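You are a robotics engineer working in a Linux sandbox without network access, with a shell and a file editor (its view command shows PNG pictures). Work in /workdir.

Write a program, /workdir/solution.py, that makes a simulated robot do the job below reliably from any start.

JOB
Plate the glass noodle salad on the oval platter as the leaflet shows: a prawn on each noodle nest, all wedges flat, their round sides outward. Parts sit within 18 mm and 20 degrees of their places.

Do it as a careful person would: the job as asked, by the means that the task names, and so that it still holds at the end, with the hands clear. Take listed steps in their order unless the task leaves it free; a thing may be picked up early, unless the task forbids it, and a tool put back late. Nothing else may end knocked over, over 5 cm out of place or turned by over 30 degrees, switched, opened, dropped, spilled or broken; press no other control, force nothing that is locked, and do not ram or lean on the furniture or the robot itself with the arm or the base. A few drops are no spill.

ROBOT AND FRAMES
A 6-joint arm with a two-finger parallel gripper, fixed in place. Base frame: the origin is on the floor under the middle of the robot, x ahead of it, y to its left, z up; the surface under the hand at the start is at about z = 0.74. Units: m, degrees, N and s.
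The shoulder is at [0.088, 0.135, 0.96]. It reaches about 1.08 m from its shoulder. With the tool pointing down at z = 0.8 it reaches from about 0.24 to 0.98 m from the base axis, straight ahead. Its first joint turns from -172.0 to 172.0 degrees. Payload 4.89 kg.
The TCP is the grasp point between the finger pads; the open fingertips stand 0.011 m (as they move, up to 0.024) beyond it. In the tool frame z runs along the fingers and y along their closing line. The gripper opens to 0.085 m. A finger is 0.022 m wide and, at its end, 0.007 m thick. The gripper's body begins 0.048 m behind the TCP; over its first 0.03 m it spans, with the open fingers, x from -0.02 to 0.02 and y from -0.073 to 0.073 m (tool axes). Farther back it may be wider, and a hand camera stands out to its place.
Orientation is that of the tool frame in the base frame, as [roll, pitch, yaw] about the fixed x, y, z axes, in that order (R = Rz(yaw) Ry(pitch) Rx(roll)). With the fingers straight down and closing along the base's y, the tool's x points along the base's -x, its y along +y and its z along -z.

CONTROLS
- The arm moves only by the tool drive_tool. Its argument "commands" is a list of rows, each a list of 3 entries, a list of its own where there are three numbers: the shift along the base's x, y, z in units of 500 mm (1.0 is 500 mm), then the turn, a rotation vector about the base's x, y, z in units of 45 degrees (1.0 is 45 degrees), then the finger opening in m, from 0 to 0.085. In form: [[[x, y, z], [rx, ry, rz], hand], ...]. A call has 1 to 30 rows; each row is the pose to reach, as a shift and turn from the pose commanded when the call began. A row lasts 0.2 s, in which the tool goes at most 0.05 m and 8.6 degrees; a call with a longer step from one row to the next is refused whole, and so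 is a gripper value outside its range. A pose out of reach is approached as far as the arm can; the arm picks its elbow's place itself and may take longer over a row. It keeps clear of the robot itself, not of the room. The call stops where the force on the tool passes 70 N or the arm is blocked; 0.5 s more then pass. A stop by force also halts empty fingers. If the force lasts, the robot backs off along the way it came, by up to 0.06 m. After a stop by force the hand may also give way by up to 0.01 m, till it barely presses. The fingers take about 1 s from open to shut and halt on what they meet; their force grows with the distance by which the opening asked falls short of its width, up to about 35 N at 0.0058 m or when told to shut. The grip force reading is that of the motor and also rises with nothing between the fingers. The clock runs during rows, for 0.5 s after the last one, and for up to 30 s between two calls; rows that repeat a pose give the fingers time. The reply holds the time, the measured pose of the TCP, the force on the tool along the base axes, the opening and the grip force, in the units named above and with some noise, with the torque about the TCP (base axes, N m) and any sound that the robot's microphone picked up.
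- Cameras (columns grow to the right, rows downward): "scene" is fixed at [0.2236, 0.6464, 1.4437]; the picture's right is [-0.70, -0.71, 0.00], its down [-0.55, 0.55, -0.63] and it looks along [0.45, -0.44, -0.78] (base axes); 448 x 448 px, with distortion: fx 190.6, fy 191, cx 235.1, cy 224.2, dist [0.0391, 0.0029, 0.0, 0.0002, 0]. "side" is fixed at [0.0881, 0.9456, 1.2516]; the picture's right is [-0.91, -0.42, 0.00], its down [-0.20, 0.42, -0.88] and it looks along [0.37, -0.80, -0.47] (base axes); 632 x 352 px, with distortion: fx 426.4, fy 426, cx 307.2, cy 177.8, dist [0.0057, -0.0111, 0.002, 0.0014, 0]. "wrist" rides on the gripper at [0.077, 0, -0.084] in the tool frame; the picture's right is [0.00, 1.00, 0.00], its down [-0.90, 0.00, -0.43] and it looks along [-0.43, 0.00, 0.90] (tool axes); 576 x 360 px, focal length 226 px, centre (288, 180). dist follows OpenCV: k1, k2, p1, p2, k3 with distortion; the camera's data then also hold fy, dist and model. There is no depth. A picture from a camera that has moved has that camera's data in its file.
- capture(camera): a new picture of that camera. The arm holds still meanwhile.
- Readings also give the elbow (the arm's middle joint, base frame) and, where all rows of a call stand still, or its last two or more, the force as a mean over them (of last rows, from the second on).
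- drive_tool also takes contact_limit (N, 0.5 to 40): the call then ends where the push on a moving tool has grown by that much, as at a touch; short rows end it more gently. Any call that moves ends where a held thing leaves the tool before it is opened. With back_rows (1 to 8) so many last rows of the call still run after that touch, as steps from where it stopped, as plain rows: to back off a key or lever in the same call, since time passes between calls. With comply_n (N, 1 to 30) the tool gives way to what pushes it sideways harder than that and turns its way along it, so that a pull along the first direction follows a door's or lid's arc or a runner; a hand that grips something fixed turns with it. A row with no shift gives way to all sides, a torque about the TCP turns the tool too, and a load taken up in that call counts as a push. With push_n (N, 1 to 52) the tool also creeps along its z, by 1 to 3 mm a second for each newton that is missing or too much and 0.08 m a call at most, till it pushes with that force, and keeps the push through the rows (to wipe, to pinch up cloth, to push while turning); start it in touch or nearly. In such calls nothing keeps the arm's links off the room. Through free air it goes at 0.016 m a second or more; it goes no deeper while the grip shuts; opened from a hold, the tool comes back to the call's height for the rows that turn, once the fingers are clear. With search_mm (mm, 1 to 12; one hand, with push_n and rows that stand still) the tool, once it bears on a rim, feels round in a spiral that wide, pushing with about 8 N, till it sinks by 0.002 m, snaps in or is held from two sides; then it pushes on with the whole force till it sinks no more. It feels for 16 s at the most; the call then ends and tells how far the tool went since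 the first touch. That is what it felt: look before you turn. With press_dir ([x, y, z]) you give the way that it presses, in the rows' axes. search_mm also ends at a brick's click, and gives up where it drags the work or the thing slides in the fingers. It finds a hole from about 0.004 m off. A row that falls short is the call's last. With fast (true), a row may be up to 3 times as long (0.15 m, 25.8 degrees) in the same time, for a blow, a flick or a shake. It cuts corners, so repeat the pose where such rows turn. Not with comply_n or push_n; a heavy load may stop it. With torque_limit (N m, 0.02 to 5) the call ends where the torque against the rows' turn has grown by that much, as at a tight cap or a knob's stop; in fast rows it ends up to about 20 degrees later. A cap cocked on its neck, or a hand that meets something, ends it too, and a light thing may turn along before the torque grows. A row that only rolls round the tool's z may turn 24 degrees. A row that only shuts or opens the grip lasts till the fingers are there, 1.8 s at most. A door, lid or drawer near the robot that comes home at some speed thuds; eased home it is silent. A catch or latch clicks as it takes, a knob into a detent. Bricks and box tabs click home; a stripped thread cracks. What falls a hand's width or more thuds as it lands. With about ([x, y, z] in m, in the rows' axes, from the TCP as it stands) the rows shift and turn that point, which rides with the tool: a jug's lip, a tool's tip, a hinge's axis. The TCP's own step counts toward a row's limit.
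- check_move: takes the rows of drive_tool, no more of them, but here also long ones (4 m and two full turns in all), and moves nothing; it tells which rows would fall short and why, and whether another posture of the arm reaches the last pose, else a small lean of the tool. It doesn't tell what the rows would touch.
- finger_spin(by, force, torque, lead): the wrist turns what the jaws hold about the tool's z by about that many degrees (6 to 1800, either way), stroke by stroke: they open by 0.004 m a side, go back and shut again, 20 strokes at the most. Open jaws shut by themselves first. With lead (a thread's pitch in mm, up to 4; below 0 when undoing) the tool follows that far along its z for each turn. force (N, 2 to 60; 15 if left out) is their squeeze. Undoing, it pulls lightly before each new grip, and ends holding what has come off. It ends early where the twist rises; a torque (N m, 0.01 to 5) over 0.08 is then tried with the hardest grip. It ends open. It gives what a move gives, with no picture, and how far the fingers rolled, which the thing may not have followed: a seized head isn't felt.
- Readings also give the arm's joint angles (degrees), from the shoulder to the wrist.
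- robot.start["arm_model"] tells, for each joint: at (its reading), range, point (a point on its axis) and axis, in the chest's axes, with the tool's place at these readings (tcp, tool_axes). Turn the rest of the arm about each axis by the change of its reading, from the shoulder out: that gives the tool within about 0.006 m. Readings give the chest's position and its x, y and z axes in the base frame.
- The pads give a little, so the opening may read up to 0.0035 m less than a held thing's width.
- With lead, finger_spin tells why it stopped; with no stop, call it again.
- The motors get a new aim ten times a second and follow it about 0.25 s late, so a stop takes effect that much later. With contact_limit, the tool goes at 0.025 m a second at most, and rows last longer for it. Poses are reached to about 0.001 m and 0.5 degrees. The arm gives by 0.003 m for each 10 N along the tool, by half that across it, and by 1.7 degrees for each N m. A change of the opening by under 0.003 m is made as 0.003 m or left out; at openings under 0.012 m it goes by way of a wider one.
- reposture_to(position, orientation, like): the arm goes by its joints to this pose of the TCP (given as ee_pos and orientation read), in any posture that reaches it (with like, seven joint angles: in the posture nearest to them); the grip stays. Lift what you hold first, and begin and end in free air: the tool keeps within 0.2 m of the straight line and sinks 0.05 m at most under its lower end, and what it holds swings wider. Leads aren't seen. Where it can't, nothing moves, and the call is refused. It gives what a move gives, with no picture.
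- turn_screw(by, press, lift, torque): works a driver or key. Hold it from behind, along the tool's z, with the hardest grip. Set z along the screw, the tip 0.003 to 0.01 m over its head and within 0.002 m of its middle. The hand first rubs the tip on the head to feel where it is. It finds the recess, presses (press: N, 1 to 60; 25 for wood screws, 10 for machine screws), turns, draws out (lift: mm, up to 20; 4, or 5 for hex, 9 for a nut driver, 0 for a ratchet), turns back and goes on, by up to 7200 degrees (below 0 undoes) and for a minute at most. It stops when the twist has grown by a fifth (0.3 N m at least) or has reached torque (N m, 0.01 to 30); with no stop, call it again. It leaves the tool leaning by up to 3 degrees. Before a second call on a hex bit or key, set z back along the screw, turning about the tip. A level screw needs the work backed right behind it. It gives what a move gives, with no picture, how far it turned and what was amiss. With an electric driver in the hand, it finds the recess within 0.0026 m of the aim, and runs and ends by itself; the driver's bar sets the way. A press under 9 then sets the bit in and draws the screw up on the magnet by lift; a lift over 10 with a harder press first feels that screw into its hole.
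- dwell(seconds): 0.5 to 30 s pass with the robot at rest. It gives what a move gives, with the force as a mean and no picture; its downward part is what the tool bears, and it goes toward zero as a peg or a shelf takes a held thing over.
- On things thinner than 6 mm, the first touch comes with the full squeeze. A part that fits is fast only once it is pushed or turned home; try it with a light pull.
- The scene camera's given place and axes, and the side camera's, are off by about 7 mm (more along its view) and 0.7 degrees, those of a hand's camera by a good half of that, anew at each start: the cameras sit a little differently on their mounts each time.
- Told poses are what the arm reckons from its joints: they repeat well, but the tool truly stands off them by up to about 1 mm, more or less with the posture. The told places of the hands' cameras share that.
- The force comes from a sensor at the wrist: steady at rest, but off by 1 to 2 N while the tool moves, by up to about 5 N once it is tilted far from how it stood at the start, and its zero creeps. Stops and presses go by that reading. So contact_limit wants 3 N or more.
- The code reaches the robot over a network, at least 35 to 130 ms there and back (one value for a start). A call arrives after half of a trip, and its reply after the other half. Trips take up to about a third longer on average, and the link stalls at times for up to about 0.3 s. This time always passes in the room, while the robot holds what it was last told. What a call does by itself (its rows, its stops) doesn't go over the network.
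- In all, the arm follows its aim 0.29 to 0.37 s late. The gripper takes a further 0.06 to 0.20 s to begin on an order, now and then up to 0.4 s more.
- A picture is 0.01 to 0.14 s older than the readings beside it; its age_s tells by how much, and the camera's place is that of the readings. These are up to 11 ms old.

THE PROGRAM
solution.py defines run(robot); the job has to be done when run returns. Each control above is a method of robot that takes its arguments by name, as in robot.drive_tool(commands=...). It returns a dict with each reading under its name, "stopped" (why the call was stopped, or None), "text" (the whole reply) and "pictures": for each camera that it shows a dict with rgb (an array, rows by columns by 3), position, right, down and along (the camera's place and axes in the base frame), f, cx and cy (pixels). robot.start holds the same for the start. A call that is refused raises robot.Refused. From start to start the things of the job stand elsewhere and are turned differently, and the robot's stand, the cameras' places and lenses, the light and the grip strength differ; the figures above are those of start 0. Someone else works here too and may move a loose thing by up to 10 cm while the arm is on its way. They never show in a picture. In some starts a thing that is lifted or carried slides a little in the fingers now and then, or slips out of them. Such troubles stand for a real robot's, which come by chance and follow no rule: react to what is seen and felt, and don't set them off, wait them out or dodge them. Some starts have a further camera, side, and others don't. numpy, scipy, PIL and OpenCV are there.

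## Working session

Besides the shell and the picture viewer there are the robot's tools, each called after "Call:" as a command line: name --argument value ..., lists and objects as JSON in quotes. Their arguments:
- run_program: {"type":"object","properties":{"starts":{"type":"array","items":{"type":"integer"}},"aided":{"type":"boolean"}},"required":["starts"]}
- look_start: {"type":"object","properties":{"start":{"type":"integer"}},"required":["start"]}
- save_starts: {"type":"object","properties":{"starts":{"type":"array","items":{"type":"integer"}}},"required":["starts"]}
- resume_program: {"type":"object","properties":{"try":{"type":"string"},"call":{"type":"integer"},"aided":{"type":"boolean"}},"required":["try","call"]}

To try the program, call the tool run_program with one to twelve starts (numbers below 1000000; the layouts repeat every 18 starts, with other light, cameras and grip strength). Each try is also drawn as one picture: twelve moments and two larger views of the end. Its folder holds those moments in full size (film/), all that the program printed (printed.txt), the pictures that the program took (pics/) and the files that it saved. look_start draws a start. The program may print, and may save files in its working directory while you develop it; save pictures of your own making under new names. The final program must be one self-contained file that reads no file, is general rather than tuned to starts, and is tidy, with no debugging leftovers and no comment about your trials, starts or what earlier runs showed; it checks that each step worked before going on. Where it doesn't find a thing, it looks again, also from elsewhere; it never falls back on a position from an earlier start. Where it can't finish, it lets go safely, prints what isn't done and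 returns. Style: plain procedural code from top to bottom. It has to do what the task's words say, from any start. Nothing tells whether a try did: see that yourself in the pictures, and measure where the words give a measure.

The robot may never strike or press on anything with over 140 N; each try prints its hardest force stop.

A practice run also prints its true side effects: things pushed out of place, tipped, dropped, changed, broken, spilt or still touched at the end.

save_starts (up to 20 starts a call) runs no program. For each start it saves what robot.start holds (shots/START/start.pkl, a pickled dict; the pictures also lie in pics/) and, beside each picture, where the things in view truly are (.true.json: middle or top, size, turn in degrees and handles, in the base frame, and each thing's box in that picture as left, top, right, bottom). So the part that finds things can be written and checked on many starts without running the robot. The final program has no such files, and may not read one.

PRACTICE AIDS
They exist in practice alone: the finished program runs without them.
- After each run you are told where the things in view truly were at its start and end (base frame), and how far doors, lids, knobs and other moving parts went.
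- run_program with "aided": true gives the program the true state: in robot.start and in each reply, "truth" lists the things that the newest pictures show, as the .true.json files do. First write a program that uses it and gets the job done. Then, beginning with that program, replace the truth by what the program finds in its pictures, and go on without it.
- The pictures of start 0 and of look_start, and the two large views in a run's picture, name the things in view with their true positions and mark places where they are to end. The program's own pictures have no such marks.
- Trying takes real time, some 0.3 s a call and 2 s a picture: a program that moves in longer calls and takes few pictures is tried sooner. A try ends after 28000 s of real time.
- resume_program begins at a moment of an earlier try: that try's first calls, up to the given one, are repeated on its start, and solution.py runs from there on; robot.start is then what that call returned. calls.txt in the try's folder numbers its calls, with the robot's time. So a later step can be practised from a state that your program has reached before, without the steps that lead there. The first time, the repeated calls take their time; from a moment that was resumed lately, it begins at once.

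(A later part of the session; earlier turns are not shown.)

```bash
cd /workdir && cat src/a_head.py src/b_shapes.py src/c_views.py
```

```text
"""Plate the glass noodle salad on the oval platter as the leaflet shows it.

The hand camera is calibrated on the platter's leaf, the table is mapped, and then each part is looked at from
near by, gripped gently, set on its place and checked there. Lengths are in metres, angles in degrees.
"""
from types import SimpleNamespace

import cv2
import numpy as np
from scipy import ndimage
from scipy.interpolate import CubicSpline
from scipy.optimize import least_squares
from scipy.spatial.transform import Rotation

# The leaflet's steps in their order: kind, place on the platter (x to the right, y to the far side) and turn.
# A wedge's own y points to its round side, a prawn's own x to the gap between its head and its tail.
RECIPE = [
    ("nest", -0.058, 0.0, 0), ("nest", 0.0, 0.0, 0), ("nest", 0.058, 0.0, 0),
    ("prawn", 0.058, 0.0, 80), ("prawn", 0.0, 0.0, 40), ("prawn", -0.058, 0.0, 0),
    ("onion", -0.078, 0.056, 0), ("onion", -0.026, 0.060, 0), ("onion", 0.026, 0.060, 0), ("onion", 0.078, 0.056, 0),
    ("tomato", -0.078, -0.056, 180), ("tomato", -0.026, -0.060, 180),
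    ("tomato", 0.026, -0.060, 180), ("tomato", 0.078, -0.056, 180),
    ("lime", 0.118, 0.022, -90), ("lime", 0.118, -0.022, -90),
    ("bowl", -0.115, 0.0, 0),
]
SIZE = {
    "nest": (0.052, 0.052, 0.026), "prawn": (0.039, 0.039, 0.013), "onion": (0.046, 0.021, 0.013),
    "tomato": (0.046, 0.025, 0.013), "lime": (0.038, 0.019, 0.013), "bowl": (0.050, 0.050, 0.024),
}
WEDGES = ("onion", "tomato", "lime")
ROUND = ("nest", "bowl")
LEAF = (0.142, 0.0885)
RIM = 1.22  # the platter's outer edge, in sizes of the leaf
LEAF_HEIGHT = 0.006
RIM_HEIGHT = 0.022
LEAFLET = (0.42, 0.30)
LEAFLET_LEAN = 30
BOARD_HEIGHT = 0.010
UP = np.array([0.0, 0.0, 1.0])
DOWN = np.diag([-1.0, 1.0, -1.0])


# ---------------------------------------------------------------- geometry

def turn(axis, angle):
    return Rotation.from_rotvec(np.multiply.outer(angle, unit(np.asarray(axis, float))), degrees=True).as_matrix()


def unit(v):
    return v / (np.linalg.norm(v, axis=-1, keepdims=True) + 1e-12)


def heading(v):
    return np.degrees(np.arctan2(v[1], v[0]))


def wrap(angle):
    return (angle + 180) % 360 - 180


def at_height(xy, z):
    xy = np.asarray(xy, float)[..., :2]
    return np.concatenate([xy, np.broadcast_to(z, xy.shape[:-1])[..., None]], -1)


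def grid(*axes):
    return np.stack(np.meshgrid(*axes, indexing="ij"), -1).reshape(-1, len(axes))


def ring(radius, z, count=36):
    t = np.linspace(0, 2 * np.pi, count + 1)
    return at_height(np.c_[radius * np.cos(t), radius * np.sin(t)], z)


def oval_size(points):
    """For points in the platter's frame, the size of the rounded oblong through them: 1 on the leaf's edge."""
    return (np.abs(points[..., :2] / LEAF) ** 2.97).sum(-1) ** (1 / 2.97)


def oval(size, count=120):
    rays = ring(1.0, 0.0, count)[:-1]
    return rays * size / oval_size(rays)[:, None]


def posed(pose, points):
    """Points given in the frame of a pose (p, R), in the base frame."""
    return np.asarray(points) @ pose.R.T + pose.p


def local(pose, points):
    return (points - pose.p) @ pose.R


def apart(a, b):
    return float(np.linalg.norm(a[:2] - b[:2]))


def tilt_of(R):
    """How far a frame's z is from the vertical, up or down."""
    return float(np.degrees(np.arccos(min(abs(R[2, 2]), 1.0))))


def angle_between(a, b):
    return float(np.degrees(Rotation.from_matrix(a @ b.T).magnitude()))


def shifted(pose, shift):
    return make_pose(pose.p + shift, pose.R)


def carried_along(pose, old, new):
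    """Where a pose ends up if it rides on a frame that goes from old to new."""
    return make_pose(posed(new, local(old, pose.p)), new.R @ old.R.T @ pose.R)


def make_pose(p, R, **more):
    return SimpleNamespace(p=np.asarray(p, float), R=np.asarray(R, float), **more)


# ---------------------------------------------------------------- shapes of the parts

def curve(points, thickness=0.0, faces=None, weight=1.0):
    """Rows of an outline model: point, tangent, two adjoining face normals, tube radius and weight."""
    middle, tangent = (points[1:] + points[:-1]) / 2, unit(np.diff(points, axis=0))
    normals = np.zeros((len(middle), 6))
    if faces is not None:
        normals[:, :3] = faces[0]
        normals[:, 3:] = np.cross(tangent, UP) if faces[1] is None else faces[1]
    return np.c_[middle, tangent, normals, np.broadcast_to(thickness, len(middle)), np.full(len(middle), weight)]


def wedge_rim(kind, z, inset=0.0):
    length, width, _ = SIZE[kind]
    t = np.linspace(0, np.pi, 27)
    arc = np.c_[(length / 2 - inset) * np.cos(t), (width - inset) * np.sin(t) - width / 2]
    return at_height(np.r_[arc, np.linspace(arc[-1], arc[0], 21)[1:]], z)


def prawn_spine():
    """Centre line of a prawn from head to tail, and its half thickness there."""
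    knots = np.array([(9.5, 8.5, 6.6), (-0.8, 13.6, 6.9), (-10.8, 9.5, 6.4), (-14.8, -0.8, 5.8),
                      (-10.5, -10.8, 4.6), (0.0, -15.7, 3.6), (7.0, -14.2, 3.2), (12.7, -10.2, 3.9)]) / 1000
    along = np.r_[0, np.cumsum(np.linalg.norm(np.diff(knots[:, :2], axis=0), axis=1))]
    smooth = CubicSpline(along, knots)(np.linspace(0, along[-1], 31))
    return at_height(smooth, 0.0), smooth[:, 2]


def outline_model(kind, standing=False):
    """The edges by which a part is recognised; those on its underside count for little."""
    length, width, height = SIZE[kind]
    top = height / 2
    if kind == "nest":
        strands = [curve(ring(r, z, 24)) for r, z in ((0.008, top), (0.012, top), (0.016, top - 0.001))]
        return np.concatenate(strands + [curve(ring(0.015, 0.0), 0.0105, weight=2.0)])
    if kind == "bowl":
        return np.r_[curve(ring(length / 2 - 0.0012, top)), curve(ring(length / 2 - 0.004, top - 0.004))]
    if kind == "prawn":
        spine, thickness = prawn_spine()
        ends = [((0.0155, 0.0045), (0.009, 0.0029)), ((0.009, 0.0029), (0.0035, 0.005)), ((0.0098, -0.0072), (0.0156, -0.0132))]
        return np.concatenate([curve(spine, thickness[1:]), curve(spine[::-2], thickness[-2::-2])]
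                              + [curve(at_height(np.linspace(*end, 4), 0.0), weight=2.0) for end in ends])
    inset = 0.0008 if kind == "lime" else 0.0
    minor = 1.0 if standing else 0.15
    corners = [curve(np.linspace([side * length / 2, -width / 2, -top], [side * length / 2, -width / 2, top], 6),
                     faces=([0, -1, 0], [side, 0, 0]), weight=minor) for side in (-1, 1)]
    return np.concatenate([curve(wedge_rim(kind, top, inset), faces=(UP, None)),
                           curve(wedge_rim(kind, -top), faces=(-UP, None), weight=minor)] + corners)


def inner_points(kind):
    """Points at which a part shows its own colour."""
    top = SIZE[kind][2] / 2
    if kind == "prawn":
        return prawn_spine()[0][:-4]
    if kind in ROUND:
        return np.r_[ring(0.007, top - 0.004, 12), ring(0.014, top - 0.004, 20)]
    return np.r_[wedge_rim(kind, top)[::2] * [0.7, 0.7, 0.8], wedge_rim(kind, top)[::4] * [0.35, 0.35, 0.8]]


def body_points(kind):
    """Points that span a part's body."""
    length, _, height = SIZE[kind]
    top = height / 2
    if kind == "prawn":
        spine, thickness = prawn_spine()
        ways = [unit(spine), UP, -UP]
        return np.concatenate([spine + thickness[:, None] * way for way in ways])
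    if kind == "nest":
        return np.r_[ring(length / 2, 0.0), ring(0.019, top), ring(0.019, -top)]
    if kind == "bowl":
        return np.r_[ring(length / 2, top), ring(length / 2 - 0.002, -top)]
    return np.r_[wedge_rim(kind, top), wedge_rim(kind, -top)]


BODY = {kind: body_points(kind) for kind in SIZE}
OUTLINE = {(kind, standing): outline_model(kind, standing) for kind in SIZE for standing in (False, True)}
INNER = {kind: inner_points(kind) for kind in SIZE}


# ---------------------------------------------------------------- pictures

def make_view(picture, mount=np.zeros(6)):
    """A picture with its camera; mount is the camera's shift and turn from where it is said to be."""
    axes = np.array([picture["right"], picture["down"], picture["along"]], float)
    return SimpleNamespace(
        picture=picture, at=np.array(picture["position"]) + mount[:3] @ axes,
        axes=Rotation.from_rotvec(mount[3:]).as_matrix() @ axes,
        focal=np.array([picture["f"], picture.get("fy", picture["f"])]),
        centre=np.array([picture["cx"], picture["cy"]]) - 0.5, dist=picture.get("dist"))


def project(view, points):
    local = (points - view.at) @ view.axes.T
    xy = local[..., :2] / np.maximum(local[..., 2:], 1e-3)
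    if view.dist is not None:
        k1, k2, p1, p2, k3 = view.dist
        r2 = np.minimum((xy ** 2).sum(-1, keepdims=True), 5)
        xy = xy * (1 + r2 * (k1 + r2 * (k2 + r2 * k3)) + 2 * (xy @ [[p2], [p1]])) + r2 * [p2, p1]
    return xy * view.focal + view.centre


def sample(image, pixels):
    table = np.clip(pixels, -9, 9999).astype(np.float32).reshape(-1, pixels.shape[-2], 2)
    values = [cv2.remap(image, table[k:k + 30000], None, cv2.INTER_LINEAR) for k in range(0, len(table), 30000)]
    return np.concatenate(values).reshape(pixels.shape[:-1] + image.shape[2:])


def log_colour(rgb):
    """Brightness, redness and yellowness, as logarithms of green, red over green and green over blue."""
    red, green, blue = np.moveaxis(np.log(np.asarray(rgb, np.float32) + 4), -1, 0)
    return np.stack([green, red - green, green - blue], -1)


def hue_of(colour):
    return np.degrees(np.arctan2(colour[..., 2], colour[..., 1])), np.hypot(colour[..., 1], colour[..., 2])


def within(value, low, high, soft):
    return np.clip(np.minimum(value - low, high - value) / soft + 1, 0, 1)


def clear_of_fingers(xy):
    """Whether rays of the hand camera (right and down over along) pass the open fingers."""
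    across, down = np.abs(xy[..., 0]), xy[..., 1]
    return (down < 0.10) | ((across < 0.24) & (down < 0.58)) | ((across > 0.70) & (down < 0.36))


def develop(view, white):
    """Add to a view of the hand camera its colours, the part free of the fingers, and its edges.

    An edge is kept as a vector of twice its normal's angle, so that its two sides count alike.
    """
    rgb = view.picture["rgb"].astype(np.float32)
    view.colour = log_colour(rgb) - np.float32(white)
    rays = (np.moveaxis(np.mgrid[:rgb.shape[0], :rgb.shape[1]][::-1], 0, -1) - view.centre) / view.focal
    view.free = clear_of_fingers(rays).astype(np.float32)
    smooth, level = cv2.GaussianBlur(rgb, (0, 0), 0.6), cv2.GaussianBlur(rgb, (0, 0), 4) + 6
    channels = np.float32([[0, 1, 0], [1.8, -1.8, 0], [0, 1.3, -1.3]])
    gx, gy = (cv2.transform(cv2.Scharr(smooth, -1, *order) / 32 / level, channels) for order in ((1, 0), (0, 1)))
    energy = (gx * gx + gy * gy).sum(-1)
    direction = np.dstack([(gx * gx - gy * gy).sum(-1), 2 * (gx * gy).sum(-1)]) * view.free[..., None]
    floor = max(0.025 ** 2, 3 * float(np.median(energy)))
    view.sharp = direction / (cv2.dilate(energy, np.ones((3, 3))) + floor)[..., None]
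    view.broad = direction / (energy + floor)[..., None]
    return view


def outline_in(view, model, p, R):
    """Pixels, doubled normals and weights of a model's outline in a view, for many poses at once."""
    eye = np.einsum("nji,nj->ni", R, view.at - p)[:, None]
    sight = eye - model[:, :3]
    facing = np.maximum((sight * model[:, 6:9]).sum(-1), (sight * model[:, 9:12]).sum(-1)) >= 0
    points = model[:, :3] + model[:, 12:13] * unit(np.cross(model[:, 3:6], sight))
    axes = R.transpose(0, 2, 1)
    pixels = project(view, points @ axes + p[:, None])
    step = unit(project(view, (points + 1e-4 * model[:, 3:6]) @ axes + p[:, None]) - pixels)
    normals = np.stack([step[..., 1] ** 2 - step[..., 0] ** 2, -2 * step[..., 0] * step[..., 1]], -1)
    weights = facing * model[:, 13]
    return pixels, normals * (weights / weights.sum(-1, keepdims=True))[..., None]


def outline_score(views, model, p, R):
    total = 0.0
    for view in views:
        pixels, normals = outline_in(view, model, p, R)
        total = total + (sample(view.sharp, pixels) * normals).sum((1, 2))
    return total / len(views)


def climb(score, spread, rounds=9, count=90):
    """The offsets from zero, of about the given spread, at which a score of many offsets is highest."""
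    random = np.random.default_rng(0)
    best, cover = np.zeros(len(spread)), np.eye(len(spread))
    for _ in range(rounds):
        tries = best + random.standard_normal((count, len(spread))) @ np.linalg.cholesky(cover).T
        tries[0] = best
        good = tries[np.argsort(-score(tries * spread))[:count // 7]]
        cover = 0.3 * cover + 0.7 * (good - best).T @ (good - best) / len(good)
        best = good.mean(0)
    return best * spread


def refine(views, model, pose, spread, rounds=9):
    """Fit a pose to the edges in the views; spread bounds the search in x, y, z and the turns about them."""
    def moved(offsets):
        return pose.p + offsets[:, :3], Rotation.from_rotvec(offsets[:, 3:], degrees=True).as_matrix() @ pose.R

    p, R = moved(climb(lambda d: outline_score(views, model, *moved(d)), np.array(spread, float), rounds)[None])
    return make_pose(p[0], R[0], score=float(outline_score(views, model, p, R)[0]))


def mosaic(views, points, feature, power=6):
    """A feature of the views at points in space, mostly from the nearest view, and the distance of that view."""
    total, weights, nearest = 0.0, 1e-9, np.inf
    for view in views:
        pixels = project(view, points)
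        distance = np.where(sample(view.free, pixels) > 0.99, np.linalg.norm(points - view.at, axis=-1), np.inf)
        weight = (0.4 / distance)[..., None] ** power
        total = total + weight * feature(view, pixels).reshape(points.shape[:-1] + (-1,))
        weights, nearest = weights + weight, np.minimum(nearest, distance)
    return (total / weights).astype(np.float32), nearest


def colour_at(view, pixels):
    return sample(view.colour, pixels)


def sheet(pose, xs, ys):
    """A raster of points in the xy plane of a pose."""
    return posed(pose, at_height(grid(xs, ys), 0.0)).reshape(len(xs), len(ys), 3)


def morph(image, operation, cells):
    disc = cv2.getStructuringElement(cv2.MORPH_ELLIPSE, (cells, cells))
    return cv2.morphologyEx(image.astype(np.float32), operation, disc)
```

```bash
cd /workdir && cat src/d_room.py src/e_parts.py
```

```text
# ---------------------------------------------------------------- the platter and the room

def best_match(evidence, wanted, unwanted, places, yaws):
    """The place and yaw at which there is most evidence at the wanted points and least at the unwanted ones."""
    best = make_pose(places[0], np.eye(3), score=-np.inf)
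    for R in turn(UP, yaws):
        plus, minus = (evidence(places[:, None] + points @ R.T).mean(1) for points in (wanted, unwanted))
        which = np.argmax(plus - minus)
        if plus[which] - minus[which] > best.score:
            best = make_pose(places[which], R, score=float(plus[which] - minus[which]))
    return best


def spot_platter(views, middle, span, step):
    """The platter's rough pose, by its green leaf in a rim that is not green; None if no view shows it."""
    greens = []
    for view in views:
        colour = log_colour(view.picture["rgb"])
        greens.append(within(colour[..., 1], -9, -0.16, 0.1) * within(colour[..., 2], 0.3, 9, 0.15))

    def green(points):
        return np.max([sample(mask, project(view, points)) for view, mask in zip(views, greens)], axis=0)

    steps = np.arange(-span, span, step)
    found = best_match(green, np.r_[oval(0.92, 32), oval(0.6, 12)], oval(1.12, 32),
                       middle + at_height(grid(steps, steps), 0.0), np.arange(0, 180, step * 600))
    return found if found.score > 0.3 else None


def leaf_edge(view, platter, reach):
    """Where a view shows the leaf's edge: points of the platter, and the pixels and normals found for them."""
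    edge = oval(1.0)
    pixels = project(view, posed(platter, edge))
    step = unit(np.roll(pixels, -1, 0) - np.roll(pixels, 1, 0))
    normals = step[:, ::-1] * [-1, 1]
    offsets = np.arange(-reach - 2, reach + 2.1, 0.5)
    strips = sample(view.picture["rgb"].astype(np.float32), pixels[:, None] + offsets[:, None] * normals[:, None])
    rise = strips[:, 4:, 2] - strips[:, :-4, 2]
    rows, peak = np.arange(len(edge)), np.clip(rise.argmax(1), 2, rise.shape[1] - 3)
    around = np.maximum(rise[rows[:, None], peak[:, None] + np.arange(-2, 3)] - rise[rows, peak][:, None] / 2, 0)
    shift = offsets[peak + 2] + 0.5 * around @ np.arange(-2, 3) / (around.sum(1) + 1e-6)
    inner, outer = strips[:, 0], strips[:, -1]
    good = ((rise[rows, peak] > 0.3 * outer[:, 2]) & (outer[:, 2] > 1.5 * inner[:, 2]) & (strips.min((1, 2)) > 2)
            & (inner[:, 1] > 1.15 * inner[:, 0]) & (inner[:, 1] > 1.3 * inner[:, 2]))
    return edge[good], (pixels + shift[:, None] * normals)[good], normals[good]


def fit_leaf(pictures, platter, mount, calibrate):
    """Fit the platter's pose, and to calibrate also the hand camera's mount, to the leaf's edge.

    Gives the pose, the mount and the number of edge points that agree with them.
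    """
    def unpack(x):
        pose = make_pose(platter.p + [x[0], x[1], 0.0], turn(UP, x[2]) @ platter.R)
        return pose, mount + x[3:] if calibrate else mount

    def misfit(x, edges):
        pose, offset = unpack(x)
        gaps = [((project(make_view(picture, offset), posed(pose, edge)) - pixels) * normals).sum(1)
                for picture, (edge, pixels, normals) in zip(pictures, edges)]
        return np.concatenate(gaps + [x[:3] * [1, 1, 0.01]] + 10 * [offset / np.repeat([0.03, 0.05], 3)])

    x = np.zeros(9 if calibrate else 3)
    for reach in (12, 6, 3):
        pose, offset = unpack(x)
        edges = [leaf_edge(make_view(picture, offset), pose, reach) for picture in pictures]
        fit = least_squares(misfit, x, args=(edges,), loss="cauchy", f_scale=reach / 6, x_scale="jac")
        x = fit.x
    return *unpack(x), int((np.abs(fit.fun[:-63]) < 1.5).sum())


def rim_white(views, platter):
    """The colour of the platter's white rim, by which the other colours are judged."""
    points = posed(platter, oval(1.09) + 0.005 * UP)
    rgb = np.concatenate([sample(view.picture["rgb"], project(view, points)) for view in views])
    rgb = rgb[rgb.min(1) > 60]
    unclipped = rgb[rgb.max(1) < 250]
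    return np.median(log_colour(unclipped if len(unclipped) > 30 else rgb), axis=0)


def woodiness(colour):
    hue, strength = hue_of(colour)
    return within(hue, 45, 80, 8) * within(strength, 0.26, 0.7, 0.08) * within(colour[..., 0], -1.4, 9, 0.2)


def map_table(world):
    """The table's frame (x away from the robot, from the platter) and its near, far, right and left ends."""
    steps = np.arange(-0.9, 0.9, 0.004)
    middle = at_height(world.platter.p, world.platter.p[2] - LEAF_HEIGHT)
    points = sheet(make_pose(middle, np.eye(3)), steps, steps)
    colour, distance = mosaic(world.views, points, colour_at)
    wood = morph((woodiness(colour) > 0.5) & (distance < 0.85), cv2.MORPH_OPEN, 7) > 0
    labels, _ = ndimage.label(ndimage.binary_dilation(wood, iterations=10))
    wood &= labels == np.argmax(np.bincount(labels[wood]))
    border = (wood & ~ndimage.binary_erosion(wood) & ndimage.binary_erosion(distance < 0.85, iterations=3))

    def straightness(yaw):
        spots = (points[border] - middle) @ turn(UP, yaw)
        return sum((np.histogram(spots[:, axis], np.arange(-1.3, 1.3, 0.006))[0] ** 2).sum() for axis in (0, 1))

    world.table = make_pose(middle, turn(UP, max(heading(middle) + np.arange(-45, 45, 0.5), key=straightness)))
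    spots = local(world.table, points[wood])
    world.near, world.far = np.percentile(spots[:, 0], [0.2, 99.8])
    world.right, world.left = np.percentile(spots[:, 1], [0.1, 99.9])


def map_leaflet(world):
    """The pose of the leaflet's foot (x to its back), found as a long pale edge on the wood behind the platter."""
    def wood(points):
        return mosaic(world.views, points, lambda view, pixels: woodiness(colour_at(view, pixels)))[0][..., 0]

    xs, ys = np.arange(-0.1, 0.7, 0.004), np.arange(-0.7, 0.7, 0.004)
    points = sheet(world.table, xs, ys)
    raster = np.where(oval_size(local(world.platter, points)) < RIM + 0.05, 1, wood(points)).astype(np.float32)

    def paper(spots):
        return 1 - sample(raster, (local(world.table, spots)[..., 1::-1] - [ys[0], xs[0]]) / 0.004)

    half, height = LEAFLET[0] / 2, LEAFLET[1]
    inside = at_height(grid([0.005, 0.015, 0.04], np.linspace(-half + 0.01, half - 0.01, 15)), 0.0)
    outside = at_height(np.r_[grid([-0.005, -0.015], np.linspace(-half, half, 15)),
                              grid([0.0, 0.01, 0.02], [-half - 0.025, -half - 0.01, half + 0.01, half + 0.025])], 0.0)
    places = posed(world.table, at_height(grid(np.arange(0.1, 0.45, 0.005), np.arange(-0.3, 0.3, 0.008)), 0.0))
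    foot = best_match(paper, inside, outside, places, heading(world.table.R[:, 0]) + np.arange(-30, 31, 2.0))
    slope = height * turn([0, 1, 0], LEAFLET_LEAN) @ UP
    corners = np.array([[0, half, 0] + slope / 2, [0, half, 0], [0, -half, 0], [0, -half, 0] + slope / 2])
    model = np.concatenate([curve(np.linspace(a, b, 20)) for a, b in zip(corners, corners[1:])])
    views = [view for view in world.views if sample(view.free, project(view, posed(foot, inside))).mean() > 0.5]
    world.leaflet = refine(views or world.views, model, foot, [0.005, 0.005, 0, 0, 0, 1.5]) if foot.score > 0.4 else None


def fit_board(world, points):
    """A board's pose and half sizes, from points that lie on it."""
    middle, size, yaw = cv2.minAreaRect(np.float32(points[:, :2] * 1000))
    pose = make_pose(at_height(np.array(middle) / 1000, points[0, 2]), turn(UP, yaw))
    half = np.array(size) / 2000
    views = sorted(world.views, key=lambda view: np.linalg.norm(view.at - pose.p))[:6]
    line = np.linspace(-0.9, 0.9, 25)

    def side_scores(axis, sign, reaches, R):
        points = np.zeros((len(line), 3))
        points[:, 1 - axis] = line * half[1 - axis]
        places = pose.p + np.outer(sign * reaches, R[:, axis])
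        return outline_score(views, curve(points), places, np.tile(R, (len(places), 1, 1)))

    steps = np.arange(-0.010, 0.0101, 0.0005)
    fits = []
    for R in turn(UP, np.arange(-3, 3.1, 0.3)) @ pose.R:
        scores = np.array([[side_scores(axis, sign, half[axis] + steps, R) for sign in (-1, 1)] for axis in (0, 1)])
        fits.append((scores.max(-1).sum(), R, half[:, None] + steps[scores.argmax(-1)]))
    _, R, reaches = max(fits, key=lambda fit: fit[0])
    return make_pose(pose.p + R[:, :2] @ (reaches[:, 1] - reaches[:, 0]) / 2, R, half=reaches.mean(1))


def map_boards_and_cloth(world):
    """The boards are large grey patches on the table, the cloth is a patch of blue checks."""
    xs, ys = np.arange(world.near, world.far, 0.002), np.arange(world.right + 0.02, world.left, 0.002)
    points = sheet(world.table, xs, ys) + BOARD_HEIGHT * UP
    colour, distance = mosaic(world.views, points, colour_at)
    off_platter = oval_size(local(world.platter, points)) > RIM + 0.05
    blue = morph((colour[..., 2] < -0.22) & off_platter, cv2.MORPH_OPEN, 3)
    cloth = morph(morph(blue, cv2.MORPH_CLOSE, 25), cv2.MORPH_OPEN, 11)
    world.cloth = make_pose(points[0, 0], world.table.R, mask=morph(cloth, cv2.MORPH_DILATE, 9))
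    grey = (colour[..., 1:].sum(-1) < 0.2) & (colour[..., 0] > -1.4) & (distance < 0.85) & off_platter
    grey &= (world.cloth.mask == 0) & (leaflet_height(world, points, 0.03) == 0)
    labels, count = ndimage.label(morph(ndimage.binary_fill_holes(grey), cv2.MORPH_OPEN, 17))
    world.boards = []
    for label in range(1, count + 1):
        patch = points[labels == label]
        if len(patch) * 0.002 ** 2 > 0.025 and local(world.table, patch.mean(0))[0] < 0.2:
            world.boards.append(fit_board(world, patch))


def leaflet_height(world, points, margin):
    """How high the leaflet and its stand rise over the table under the points."""
    if world.leaflet is None:
        return np.zeros(points.shape[:-1])
    spots = local(world.leaflet, points)
    lean = np.radians(LEAFLET_LEAN)
    depth = LEAFLET[1] * np.sin(lean)
    under = (np.abs(spots[..., 1]) < LEAFLET[0] / 2 + margin) & (spots[..., 0] < 2 * depth + margin)
    return under * np.clip((spots[..., 0] + margin) / np.tan(lean), 0, LEAFLET[1] * np.cos(lean) + margin)


def support(world, points, margin=0.0):
    """The height of the table, a board or the platter under the points."""
    height = np.zeros(points.shape[:-1])
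    for board in world.boards:
        height[(np.abs(local(board, points)[..., :2]) < board.half + margin).all(-1)] = BOARD_HEIGHT
    size = oval_size(local(world.platter, points))
    dish = np.interp(size, [1.03, RIM - 0.05], [LEAF_HEIGHT, RIM_HEIGHT])
    return world.table.p[2] + np.where(size < RIM + 0.01 + margin / LEAF[1], dish, height)


def furniture(world, points, margin):
    """The height of what is to be given a wide berth: the leaflet, the cloth and whatever lies past the table."""
    spots = local(world.table, points)
    outside = (spots[..., 0] > world.far) | (spots[..., 1] < world.right + margin) | (spots[..., 1] > world.left)
    height = np.maximum(leaflet_height(world, points, margin), 2.0 * outside)
    if world.cloth is not None:
        cells = local(world.cloth, points)[..., 1::-1] / 0.002
        height = np.maximum(height, 0.04 * (sample(world.cloth.mask, cells) > 0.5))
    return np.where(height > 0, world.table.p[2] + height, 0.0)


def in_sight(world, view, point, radius=0.024):
    """Whether a view shows all of a thing at that point."""
    rays = np.linspace(point + 0.02 * UP, view.at, 25)
    return (sample(view.free, project(view, point + ring(radius, 0.0, 8))).min() > 0.99
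            and (leaflet_height(world, rays, 0.01) < rays[:, 2] - world.table.p[2]).all())


# ---------------------------------------------------------------- finding the parts

LOW = 0.7
# The outline score from which a part counts as seen, and the ways in which it may lie, each with its handicap.
CLEAR_FIT = {"nest": 0.17, "prawn": 0.42, "onion": 0.42, "tomato": 0.42, "lime": 0.42, "bowl": 0.3}
STANCES = {kind: [(np.eye(3), 0.0), (turn([1, 0, 0], 90), 0.05), (turn([1, 0, 0], -90), 0.15)] for kind in WEDGES}
STANCES.update(prawn=[(np.eye(3), 0.0), (turn([1, 0, 0], 180), 0.08)], other=[(np.eye(3), 0.0)])


def colour_match(kind, colour):
    """How well colours suit a kind of part, from 0 to 1."""
    hue, strength = hue_of(colour)
    if kind == "tomato":
        return within(hue, 15, 39, 5) * within(strength, 0.6, 9, 0.3)
    if kind == "prawn":
        return within(hue, 10, 43, 6) * within(strength, 0.2, 0.7, 0.12)
    if kind == "lime":
        return within(hue, 88, 106, 12 + 18 * (hue > 100)) * within(strength, 0.42, 9, 0.15)
    if kind == "bowl":
        return within(hue, 42, 62, 7) * within(strength, 0.7, 9, 0.25)
    if kind == "nest":
        return within(hue, 62, 82, 7) * within(strength, 0.17, 0.5, 0.1)
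    return within(colour[..., 1], -0.05, 0.07, 0.06) * within(colour[..., 2], -0.03, 0.22, 0.1)


def likeness(kind, view, pixels):
    """A cheap cue for a kind of part: its colour, and for the pale ones their brightness or their strands."""
    colour = colour_at(view, pixels)
    match = colour_match(kind, colour)
    if kind == "onion":
        return np.clip(1.6 * (colour[..., 0] - colour[..., 2] + 1.5), 0, None)
    if kind == "nest":
        return 2.5 * match * np.linalg.norm(sample(view.broad, pixels), axis=-1)
    return match


def candidates(world, views, kind, points):
    """Points of a raster of 2 mm at which a kind of part may lie."""
    cue, distance = mosaic(views, points, lambda view, pixels: likeness(kind, view, pixels), 2)
    cue = cv2.GaussianBlur(morph(cue, cv2.MORPH_TOPHAT, 33 if kind in ROUND else 19), (0, 0), 3 if kind in WEDGES else 5)
    peaks = (cue == cv2.dilate(cue, np.ones((11, 11)))) & (cue > 0.14) & (distance < 0.7)
    size = oval_size(local(world.platter, points))
    peaks &= (furniture(world, points, -0.01) == 0) & ((size < 1.0) | (size > RIM))
    peaks &= local(world.table, points)[..., 0] > world.near - 0.01
    return points[peaks][np.argsort(-cue[peaks])]


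def rough_poses(views, kind, xy, heights, stance):
    """For each height, the best of all turns and of the places round xy, for a part in the given stance."""
    R = turn(UP, np.arange(0, 1 if kind in ROUND else 360, 10.0)) @ stance
    steps = np.arange(-0.012, 0.0125, 0.0015)
    places = grid(heights, xy[0] + steps, xy[1] + steps)[:, [1, 2, 0]]
    middle = places.mean(0)
    total = 0.0
    for view in views:
        pixels, normals = outline_in(view, OUTLINE[kind, tilt_of(stance) > 45][::2], np.tile(middle, (len(R), 1)), R)
        shifts = (project(view, places) - project(view, middle)).astype(np.float32)
        found = sample(view.broad, pixels.astype(np.float32)[:, None] + shifts[None, :, None])
        total = total + np.einsum("ypmc,ymc->yp", found, normals.astype(np.float32)) / len(views)
    poses = []
    for scores, spots in zip(np.split(total, len(heights), axis=1), np.split(places, len(heights))):
        which, where = np.unravel_index(np.argmax(scores), scores.shape)
        poses.append(make_pose(spots[where], R[which], score=float(scores.max())))
    return poses


def fit_part(views, kind, xy, levels, stance):
    """The best pose of a part near xy: resting on one of the levels, or else tilted, as over a board's edge."""
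    rise = -(BODY[kind] @ stance.T)[:, 2].min()
    between = [(levels[0] + levels[-1]) / 2] if len(levels) > 1 else []
    rough = rough_poses(views, kind, xy, np.array(levels + between) + rise, stance)
    best = max(rough, key=lambda pose: pose.score)
    if best.score * colour_fit(views, kind, best) < 0.85 * CLEAR_FIT[kind]:
        return None
    model, spin = OUTLINE[kind, tilt_of(stance) > 45], 0 if kind in ROUND else 4
    fits = []
    for start in rough if kind == "nest" else rough[:len(levels)]:
        fits.append(refine(views, model, start, [0.001, 0.001, 0.0003 * (len(views) > 1), 0, 0, spin], 7))
        fits[-1].score *= 1 - 50 * abs(fits[-1].p[2] - start.p[2])
        fits[-1].p[2] = start.p[2]
    if len(views) > 1 and kind != "nest" and best.score > CLEAR_FIT[kind]:
        for start in [best] + [pose for pose in rough[len(levels):] if pose is not best]:
            free = refine(views, model, start, [0.001, 0.001, 0.002, 7, 7, spin], 13)
            tilt = tilt_of(free.R @ stance.T)
            if 7 < tilt < 45:
                free.score -= (0.03 if between else 0.10) + 0.01 * max(tilt - 27, 0)
                fits.append(free)
    return max(fits, key=lambda pose: pose.score)


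def colour_fit(views, kind, pose):
    """How well the colours inside a part at that pose suit its kind, from 0.25 to 1."""
    standing = tilt_of(pose.R) > 45
    inner = posed(pose, INNER[kind] * [1, 1, 0 if standing else np.sign(pose.R[2, 2])])
    matches = []
    for view in views:
        colour = np.median(colour_at(view, project(view, inner)), axis=0)
        match = colour_match("nest" if kind == "onion" and standing else kind, colour)
        if kind == "onion" and not standing:
            around = colour_at(view, project(view, posed(pose, BODY[kind] * [1.2, 1.4, 1])))
            match *= within(colour[0] - colour[2] - np.percentile(around[:, 0] - around[:, 2], 60), 0.12, 9, 0.12)
        matches.append(match)
    return min(1.0, 0.25 + 0.5 * (max(matches) + np.mean(matches)))


def judge(views, kind, pose):
    """How sure it is that a part of that kind lies there; from 1 up it is taken to be.

    Edges that all run one way, as those of a board, count for nothing, and the colour has to suit.
    """
    model = OUTLINE[kind, tilt_of(pose.R) > 45]
    shapes = []
    for view in views:
        pixels, normals = (values[0] for values in outline_in(view, model, pose.p[None], pose.R[None]))
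        votes = (sample(view.sharp, pixels) * normals).sum(-1)
        crosswise = (votes.sum() - np.linalg.norm(votes @ unit(normals))) / (1 - np.linalg.norm(normals.sum(0)))
        shapes.append(min(votes.sum(), 1.15 * crosswise))
    return np.mean(shapes) / CLEAR_FIT[kind] * colour_fit(views, kind, pose)


def levels_round(world, point):
    """The heights of the surfaces that a part at about this point may rest on."""
    heights = support(world, np.r_[point[None], point + ring(0.015, 0.0, 12), point + ring(0.032, 0.0, 24)])
    known = world.table.p[2] + np.array([0.0, LEAF_HEIGHT, BOARD_HEIGHT])
    return [float(level) for level in known if (np.abs(heights - level) < 1e-7).any()] or [float(heights[0])]


def identify(world, views, kind, point, levels):
    """The part of that kind near the point, in whichever way it lies, or None."""
    near = sorted((view for view in views if in_sight(world, view, point)), key=lambda view: np.linalg.norm(view.at - point))
    near = [view for view in near[:3] if np.linalg.norm(view.at - point) < 1.6 * np.linalg.norm(near[0].at - point)]
    best = None
    for stance, handicap in STANCES.get(kind, STANCES["other"]) if near else ():
        pose = fit_part(near, kind, point, levels, stance)
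        if pose is not None:
            part = make_pose(pose.p, pose.R, kind=kind, stance=stance, sure=judge(near, kind, pose) - handicap)
            best = part if best is None or part.sure > best.sure else best
        if best is not None and best.sure > 1.25 and kind != "prawn":
            break
    return best if best is not None and best.sure > LOW else None


def find_parts(world, views, middle, radius, expected=()):
    """All parts that the views show within a radius of a point; expected ones are looked for where they last were."""
    steps = np.arange(-radius - 0.03, radius + 0.03, 0.002)
    points = sheet(make_pose(middle, np.eye(3)), steps, steps)
    nest_top = world.platter.p[2] + SIZE["nest"][2]
    found = []
    for kind, on_nest in [(kind, False) for kind in SIZE] + [("prawn", True)]:
        level = nest_top if on_nest else world.table.p[2] + 0.005
        spots = list(candidates(world, views, kind, at_height(points, level + SIZE[kind][2] - 0.003)))
        spots += [part.p for part in expected if part.kind == kind and (part.p[2] > nest_top) == on_nest
                  and all(apart(part.p, spot) > 0.008 for spot in spots)]
        for spot in spots:
            if apart(spot, middle) < radius + 0.01 and (not on_nest or oval_size(local(world.platter, spot)) < 1):
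                found.append(identify(world, views, kind, spot, [nest_top] if on_nest else levels_round(world, spot)))
    parts = []
    for part in sorted(filter(None, found), key=lambda part: -part.sure):
        if not any(clashes(part, other) for other in parts):
            parts.append(part)
    return parts


def clashes(a, b):
    """Whether two parts would fill the same space, so that only one of them can be there."""
    reach = (SIZE[a.kind][1] + SIZE[b.kind][1]) / 2
    return apart(a.p, b.p) < 0.75 * reach and abs(a.p[2] - b.p[2]) < (SIZE[a.kind][2] + SIZE[b.kind][2]) / 2 - 0.005 + 0.02 * (a.kind == b.kind)


def rides_on(part, nest):
    return nest.kind == "nest" and apart(part.p, nest.p) < 0.02 and part.p[2] > nest.p[2] + 0.012
```

```bash
cd /workdir && cat src/f_arm.py src/g_survey.py
```

```text
# ---------------------------------------------------------------- the arm and the hand

OPEN = 0.085
CRUISE = 0.056  # fingers and what they hold travel this far over the table, above the plated parts
HIGH = 0.33  # and this far above the leaflet
COMPASS = ring(1.0, 0.0, 24)[:-1]
BALL = np.r_[COMPASS[::3], unit(COMPASS[::3] - UP), -UP[None]]


def tip_of(gap):
    """How far the fingertips stand beyond the TCP."""
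    return np.interp(gap, [0.0, 0.025, 0.04, 0.055, 0.07, 0.085], [0.0241, 0.0237, 0.0227, 0.0201, 0.016, 0.0109])


def hand_points(gap):
    """Points on the fingers, the gripper's body and its camera, in the tool frame."""
    def jaws(xs, profile):
        return [[x, side * (gap / 2 + out), tip_of(gap) - back] for x in xs for out, back in profile for side in (-1, 1)]

    tips = jaws(np.linspace(-0.011, 0.011, 7), [(0, 0), (0.0035, 0), (0.0075, 0), (0.011, 0.002), (0.014, 0.004)])
    knuckles = jaws([-0.019, 0, 0.019], [(0.018, 0.039), (0.033, 0.045), (0.043, 0.07), (0.053, 0.095)])
    return np.r_[tips, knuckles, ring(0.02, -0.048, 4), ring(0.04, -0.085, 8), ring(0.045, -0.14, 8),
                 grid([-0.06, 0.07, 0.105], [-0.018, 0.018], [-0.12, -0.072])]


def wrist_of(world, pose):
    """The wrist's place from the shoulder, and the first joint's angle."""
    wrist = pose.p - 0.242 * pose.R[:, 2] - world.shoulder
    return wrist, heading(wrist) - np.degrees(np.arcsin(0.134 / max(np.hypot(*wrist[:2]), 0.134)))


def arm_points(world, pose):
    """Points on the wrist and the forearm, or None where the arm does not reach the pose."""
    wrist, swing = wrist_of(world, pose)
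    side, along = turn(UP, swing)[:, 1], pose.R[:, 2]
    bend = wrist + 0.1 * unit(np.cross(side, along))
    forearm_end = bend - 0.134 * side
    span = np.linalg.norm(forearm_end)
    roll = np.degrees(np.arctan2(side @ pose.R[:, 0], side @ pose.R[:, 1]))
    if not (0.157 < span < 0.808 and abs(roll) < 166 and np.hypot(*wrist[:2]) > 0.14):
        return None
    lift = np.degrees(np.arccos((0.425 ** 2 + span ** 2 - 0.392 ** 2) / (2 * 0.425 * span)))
    elbow = turn(side, -lift) @ unit(forearm_end) * 0.425
    middles = np.r_[[wrist + 0.06 * along, wrist, bend, bend - 0.067 * side], np.linspace(forearm_end, elbow, 6)]
    return (world.shoulder + middles[:, None] + 0.06 * BALL).reshape(-1, 3)


def parts_height(parts, points, margin):
    height = np.zeros(len(points))
    for part in parts:
        near = np.flatnonzero(np.abs(points[:, :2] - part.p[:2]).max(1) < 0.035 + margin)
        if len(near):
            body = posed(part, BODY[part.kind])
            over = near[(points[near] @ COMPASS.T < (body @ COMPASS.T).max(0) + margin).all(1)]
            height[over] = np.maximum(height[over], body[:, 2].max())
    return height


def headroom(world, pose, points, parts, margin=0.0015):
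    """How far points on the tool stay above everything; negative where they don't, or the pose is out of reach."""
    arm = arm_points(world, pose)
    if arm is None or (arm[:, 2] < np.maximum(furniture(world, arm, 0.02), world.table.p[2] + 0.04)).any():
        return -1.0
    points = posed(pose, points)
    floors = [support(world, points, margin), furniture(world, points, 0.012), parts_height(parts, points, margin)]
    return float((points[:, 2] - np.max(floors, axis=0)).min())


def tool_pose(world):
    return make_pose(world.state["ee_pos"], Rotation.from_euler("xyz", world.state["orientation"], degrees=True).as_matrix())


def yaw_and_lean(world, pose):
    """The tool's turn about the vertical, counted so that the last joint stays in its range, and its lean."""
    _, _, z, w = Rotation.from_matrix(pose.R @ DOWN).as_quat()
    swing = wrist_of(world, pose)[1]
    yaw = swing + wrap(np.degrees(2 * np.arctan2(z, w)) - swing)
    return yaw, Rotation.from_matrix(turn(UP, -yaw) @ pose.R @ DOWN).as_rotvec()


def line(world, start, goal, step=0.04, twist=7.0):
    """Poses from start to goal, at most that many metres and degrees apart."""
    (yaw0, lean0), (yaw1, lean1) = yaw_and_lean(world, start), yaw_and_lean(world, goal)
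    angle = abs(yaw1 - yaw0) + np.degrees(np.linalg.norm(lean1 - lean0))
    count = int(max(np.linalg.norm(goal.p - start.p) / step, angle / twist)) + 1
    return [make_pose(start.p + s * (goal.p - start.p),
                      turn(UP, yaw0 + s * (yaw1 - yaw0)) @ Rotation.from_rotvec(lean0 + s * (lean1 - lean0)).as_matrix() @ DOWN)
            for s in np.arange(1, count + 1) / count]


def through(world, corners, step=0.04, twist=7.0):
    return [pose for a, b in zip(corners, corners[1:]) for pose in line(world, a, b, step, twist)]


def route(world, start, goal, points, parts):
    """The corners of the shortest free way between two poses in the air, or None."""
    low, high = max(start.p[2], goal.p[2]), world.table.p[2] + HIGH
    ways = [[]]
    for z in (low, max(low, high)):
        raised = [make_pose(at_height(pose.p, z), pose.R) for pose in (start, goal)]
        spots = at_height(posed(world.table, grid([-0.1, 0.0, 0.1], np.arange(-0.45, 0.5, 0.15), [0])), z)
        ways += [raised] + [[make_pose(spot, R)] for spot in spots for R in (start.R, goal.R)]
        ways += [[make_pose(spot, start.R), make_pose(spot, goal.R)] for spot in spots]
        ways += [[raised[0], make_pose(spot, start.R), make_pose(spot, goal.R), raised[1]] for spot in spots[7:14]]
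    ways = [[start] + way + [goal] for way in ways]
    ways.sort(key=lambda way: sum(np.linalg.norm(b.p - a.p) + 0.001 for a, b in zip(way, way[1:])))
    need = min(0.006, max(headroom(world, start, points, parts, 0.005), 0.0))
    for way in ways:
        if all(headroom(world, pose, points, parts, 0.005) >= need for pose in through(world, way, 0.025, 10)):
            return way
    return None


def rows_to(world, poses):
    here = tool_pose(world)
    return [[((pose.p - here.p) / 0.5).tolist(),
             (Rotation.from_matrix(pose.R @ here.R.T).as_rotvec(degrees=True) / 45).tolist(), float(world.gap)]
            for pose in poses]


def drive(world, poses, **options):
    """Go through poses, one to a row; tells whether the last was reached."""
    for first in range(0, len(poses), 24):
        some = poses[first:first + 24]
        world.state = world.robot.drive_tool(commands=rows_to(world, some), **options)
        here = tool_pose(world)
        if world.state["stopped"] or np.linalg.norm(here.p - some[-1].p) > 0.006 or angle_between(here.R, some[-1].R) > 3:
            trace("short", world.state["stopped"], world.state["ee_pos"], world.state["force"], world.state["finger_gap"], world.state["grip_force"], world.state["time"], (some[-1].p - here.p), world.state["joint angles"], [l for l in world.state["text"].split("\n") if "sound" in l or "hear" in l])
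            return False
    return True


def move(world, goal, step=0.04, **options):
    return drive(world, line(world, tool_pose(world), goal, step), **options)


def travel(world, goal, load=np.zeros((0, 3)), step=0.04, twist=7.0):
    """Go to a pose in the air by a free way; load holds points on what is carried, in the tool frame."""
    way = route(world, tool_pose(world), goal, np.r_[hand_points(world.gap), load], world.parts)
    return way is not None and drive(world, through(world, way, step, twist))


def set_fingers(world, *gaps):
    world.gap = gaps[-1]
    world.state = world.robot.drive_tool(commands=[[[0, 0, 0], [0, 0, 0], float(gap)] for gap in gaps])


def feel_to(world, goal):
    """Go to a pose slowly, ending at the first light touch; gives how far short of it the tool stopped."""
    way = goal.p - tool_pose(world).p
    near = shifted(goal, -unit(way) * min(0.016, np.linalg.norm(way)))
    drive(world, line(world, tool_pose(world), near, 0.005) + line(world, near, goal, 0.002), contact_limit=4)
    return float((goal.p - tool_pose(world).p) @ unit(way))


def snap(world):
    return world.robot.capture(camera="wrist")["pictures"]["wrist"]


def look(world):
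    return develop(make_view(snap(world), world.mount), world.white)


# ---------------------------------------------------------------- looking round

def camera_over(point, z, yaw):
    """The upright tool pose at height z whose camera is over the point."""
    R = turn(UP, yaw) @ DOWN
    return make_pose(at_height(point - 0.077 * R[:, 0], z), R)


def find_platter(world):
    """Bring the hand over the platter and give its rough pose, or None."""
    start = world.robot.start
    level = at_height([0.3, 0.15], 0.74 + LEAF_HEIGHT)
    z = level[2] + HIGH
    guess = spot_platter([make_view(picture) for picture in start["pictures"].values()], level, 0.8, 0.02)
    here = tool_pose(world)
    move(world, make_pose(at_height(here.p, z), here.R))
    hunches = [] if guess is None else [guess.p]
    for spot in hunches + [turn(UP, azimuth) @ [0.55, 0, level[2]] for azimuth in (25, 50, 0)]:
        move(world, camera_over(spot - 0.05 * unit(at_height(spot, 0.0)), z, heading(spot)))
        views = [make_view(snap(world))]
        rough = spot_platter(views, spot, 0.4, 0.02)
        if rough is not None:
            return spot_platter(views, rough.p, 0.04, 0.005)
    return None


def calibrate(world, platter):
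    """Measure the platter, the hand camera's mount and the rim's white by pictures all round and a touch on the leaf."""
    pictures = []
    for height, yaws in ((HIGH, (0, 80, 140)), (0.15, (140, 50, -40, -140)), (HIGH, (-140, -80))):
        for yaw in heading(platter.p) - 12 + np.array(yaws):
            move(world, camera_over(platter.p - 0.04 * turn(UP, yaw)[:, 0], platter.p[2] + height, yaw))
            pictures.append(snap(world))
    platter, mount, _ = fit_leaf(pictures, platter, np.zeros(6), True)
    set_fingers(world, 0.0)
    on_leaf = make_pose(platter.p + tip_of(0.0) * UP, turn(UP, heading(platter.p)) @ DOWN)
    move(world, shifted(on_leaf, 0.1 * UP))
    move(world, shifted(on_leaf, 0.025 * UP))
    drive(world, line(world, tool_pose(world), shifted(on_leaf, -0.02 * UP), 0.002), contact_limit=4)
    trace("touch", world.state["ee_pos"], world.state["force"], world.state["stopped"])
    if world.state["stopped"]:
        platter.p[2] = world.state["ee_pos"][2] - tip_of(0.0)
    move(world, shifted(on_leaf, 0.15 * UP))
    set_fingers(world, OPEN)
    world.platter, world.mount, agreeing = fit_leaf(pictures, platter, mount, True)
    views = [make_view(picture, world.mount) for picture in pictures]
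    world.white = rim_white(views, world.platter)
    world.views = [develop(view, world.white) for view in views]
    trace("calibrated", world.platter.p, heading(world.platter.R[:, 0]), world.mount * 1e3, agreeing)
    return agreeing > 200


def sweep(world):
    """Pictures of the whole table from above."""
    views = []
    for row, x in enumerate((world.near + 0.07, 0.0, 0.16)):
        for y in (0.35, 0.0, -0.35)[::(-1) ** row]:
            spot = posed(world.table, [x, y, 0.0])
            yaws = heading(world.table.R[:, 0]) + np.array([0, 15, -15])
            poses = [camera_over(spot * [pull, pull, 1], spot[2] + HIGH, yaw) for pull in (1, 0.92, 0.84) for yaw in yaws]
            pose = next((pose for pose in poses if headroom(world, pose, hand_points(OPEN), []) > 0.01), None)
            if pose is not None and travel(world, pose):
                views.append(look(world))
    return views


def take_stock(world, views):
    """Replace what is known of the parts off the platter by the surest that the views show."""
    found = find_parts(world, views, world.table.p, 0.7)
    world.parts = [part for part in world.parts if on_platter(world, part)]
    world.hints = []
    for part in found:
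        if not any(clashes(part, other) for other in world.parts):
            wanted = sum(step[0] == part.kind for step in RECIPE) - sum(other.kind == part.kind for other in world.parts)
            (world.parts if wanted > 0 else world.hints).append(part)
    trace_parts("stock", world.parts)


def survey(world):
    """Find the platter, map the table and find the parts; tells whether that worked."""
    platter = find_platter(world)
    if platter is None or not calibrate(world, platter):
        return False
    map_table(world)
    map_leaflet(world)
    world.views += sweep(world)
    map_table(world)
    map_leaflet(world)
    map_boards_and_cloth(world)
    if world.platter.R[:, 1] @ world.table.R[:, 0] < 0:
        world.platter.R = turn(UP, 180) @ world.platter.R
    take_stock(world, world.views)
    return True


def on_platter(world, part):
    return oval_size(local(world.platter, part.p)) < 1.05


def viewpoints(world, point, standoff, liked):
    """Pairs of tool poses from which the point is seen straight down and from the side, the handiest first."""
    options = []
    for yaw, pitch, extra in grid(np.arange(0, 360, 20), [0, 15, -15, 30, -30], [0.0, 0.05, 0.16]):
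        R = turn(UP, heading(-liked[:, 0]) + yaw) @ turn([0, 1, 0], pitch) @ DOWN
        options.append((abs(wrap(yaw)) / 60 + abs(pitch) / 10 + 60 * extra, R, standoff + extra))
    for _, R, distance in sorted(options, key=lambda option: option[0]):
        pair = [make_pose(point - R @ offset, R) for offset in ([0.04 + 0.3 * distance, 0, distance + 0.01], [0, 0, distance])]
        pair = [aloft(world, pose, hand_points(OPEN)) for pose in pair]
        if all(headroom(world, pose, hand_points(OPEN), world.parts, 0.005) > 0.008 for pose in pair):
            yield pair


def aloft(world, pose, points):
    """The pose, raised as far as the points on the tool need to be at travelling height."""
    return shifted(pose, max(world.table.p[2] + CRUISE - posed(pose, points)[:, 2].min(), 0.0) * UP)


def inspect(world, point, standoff=0.065, liked=None):
    """Look at a point from two places and bring what is known of the parts round it up to date."""
    if world.gap != OPEN:
        set_fingers(world, OPEN)
    pairs = viewpoints(world, point, standoff, tool_pose(world).R if liked is None else liked)
    for pair, _ in zip(pairs, range(6)):
        views = [look(world) for pose in pair if travel(world, pose)]
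        if len(views) == 2:
            break
    else:
        return False
    radius = 0.02 + 0.8 * standoff

    def in_view(part, rule):
        return apart(part.p, point) < radius and rule(in_sight(world, view, part.p) for view in views)

    found = find_parts(world, views, point, radius, [part for part in world.parts if in_view(part, all)])
    trace_look(world, point, views, found)

    def covered(part):
        return any(rides_on(other, part) for other in found + world.parts)

    def glimpsed(part):
        return part.sure > 1 and any(other.kind == part.kind and apart(other.p, part.p) < 0.004 for other in found)

    kept = [part for part in world.parts if covered(part) or glimpsed(part) or not in_view(part, all)]
    for part in found:
        rivals = [other for other in kept if clashes(part, other)]
        if part.sure > 1 and in_view(part, any) and (not rivals or in_view(part, all) and not covered(part)):
            kept = [other for other in kept if not clashes(part, other)] + [part]
    world.parts = kept
    return True


def follow_platter(world):
    """Check in a new picture that the platter is where it was, and follow it if it is not."""
    old = world.platter
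    picture = snap(world)
    new, _, agreeing = fit_leaf([picture], old, world.mount, False)
    trace("platter", (new.p - old.p) * 1e3, angle_between(new.R, old.R), agreeing)
    if agreeing < 25:
        rough = spot_platter([make_view(picture, world.mount)], old.p, 0.13, 0.007)
        if rough is None:
            return False
        rough.R = rough.R if rough.R[:, 0] @ old.R[:, 0] > 0 else turn(UP, 180) @ rough.R
        new, _, agreeing = fit_leaf([picture], rough, world.mount, False)
    if agreeing >= 25 and (apart(new.p, old.p) > 0.004 or angle_between(new.R, old.R) > 2.5):
        for part in [part for part in world.parts if on_platter(world, part)]:
            vars(part).update(vars(carried_along(part, old, new)))
        world.platter = new
    return agreeing >= 25
```

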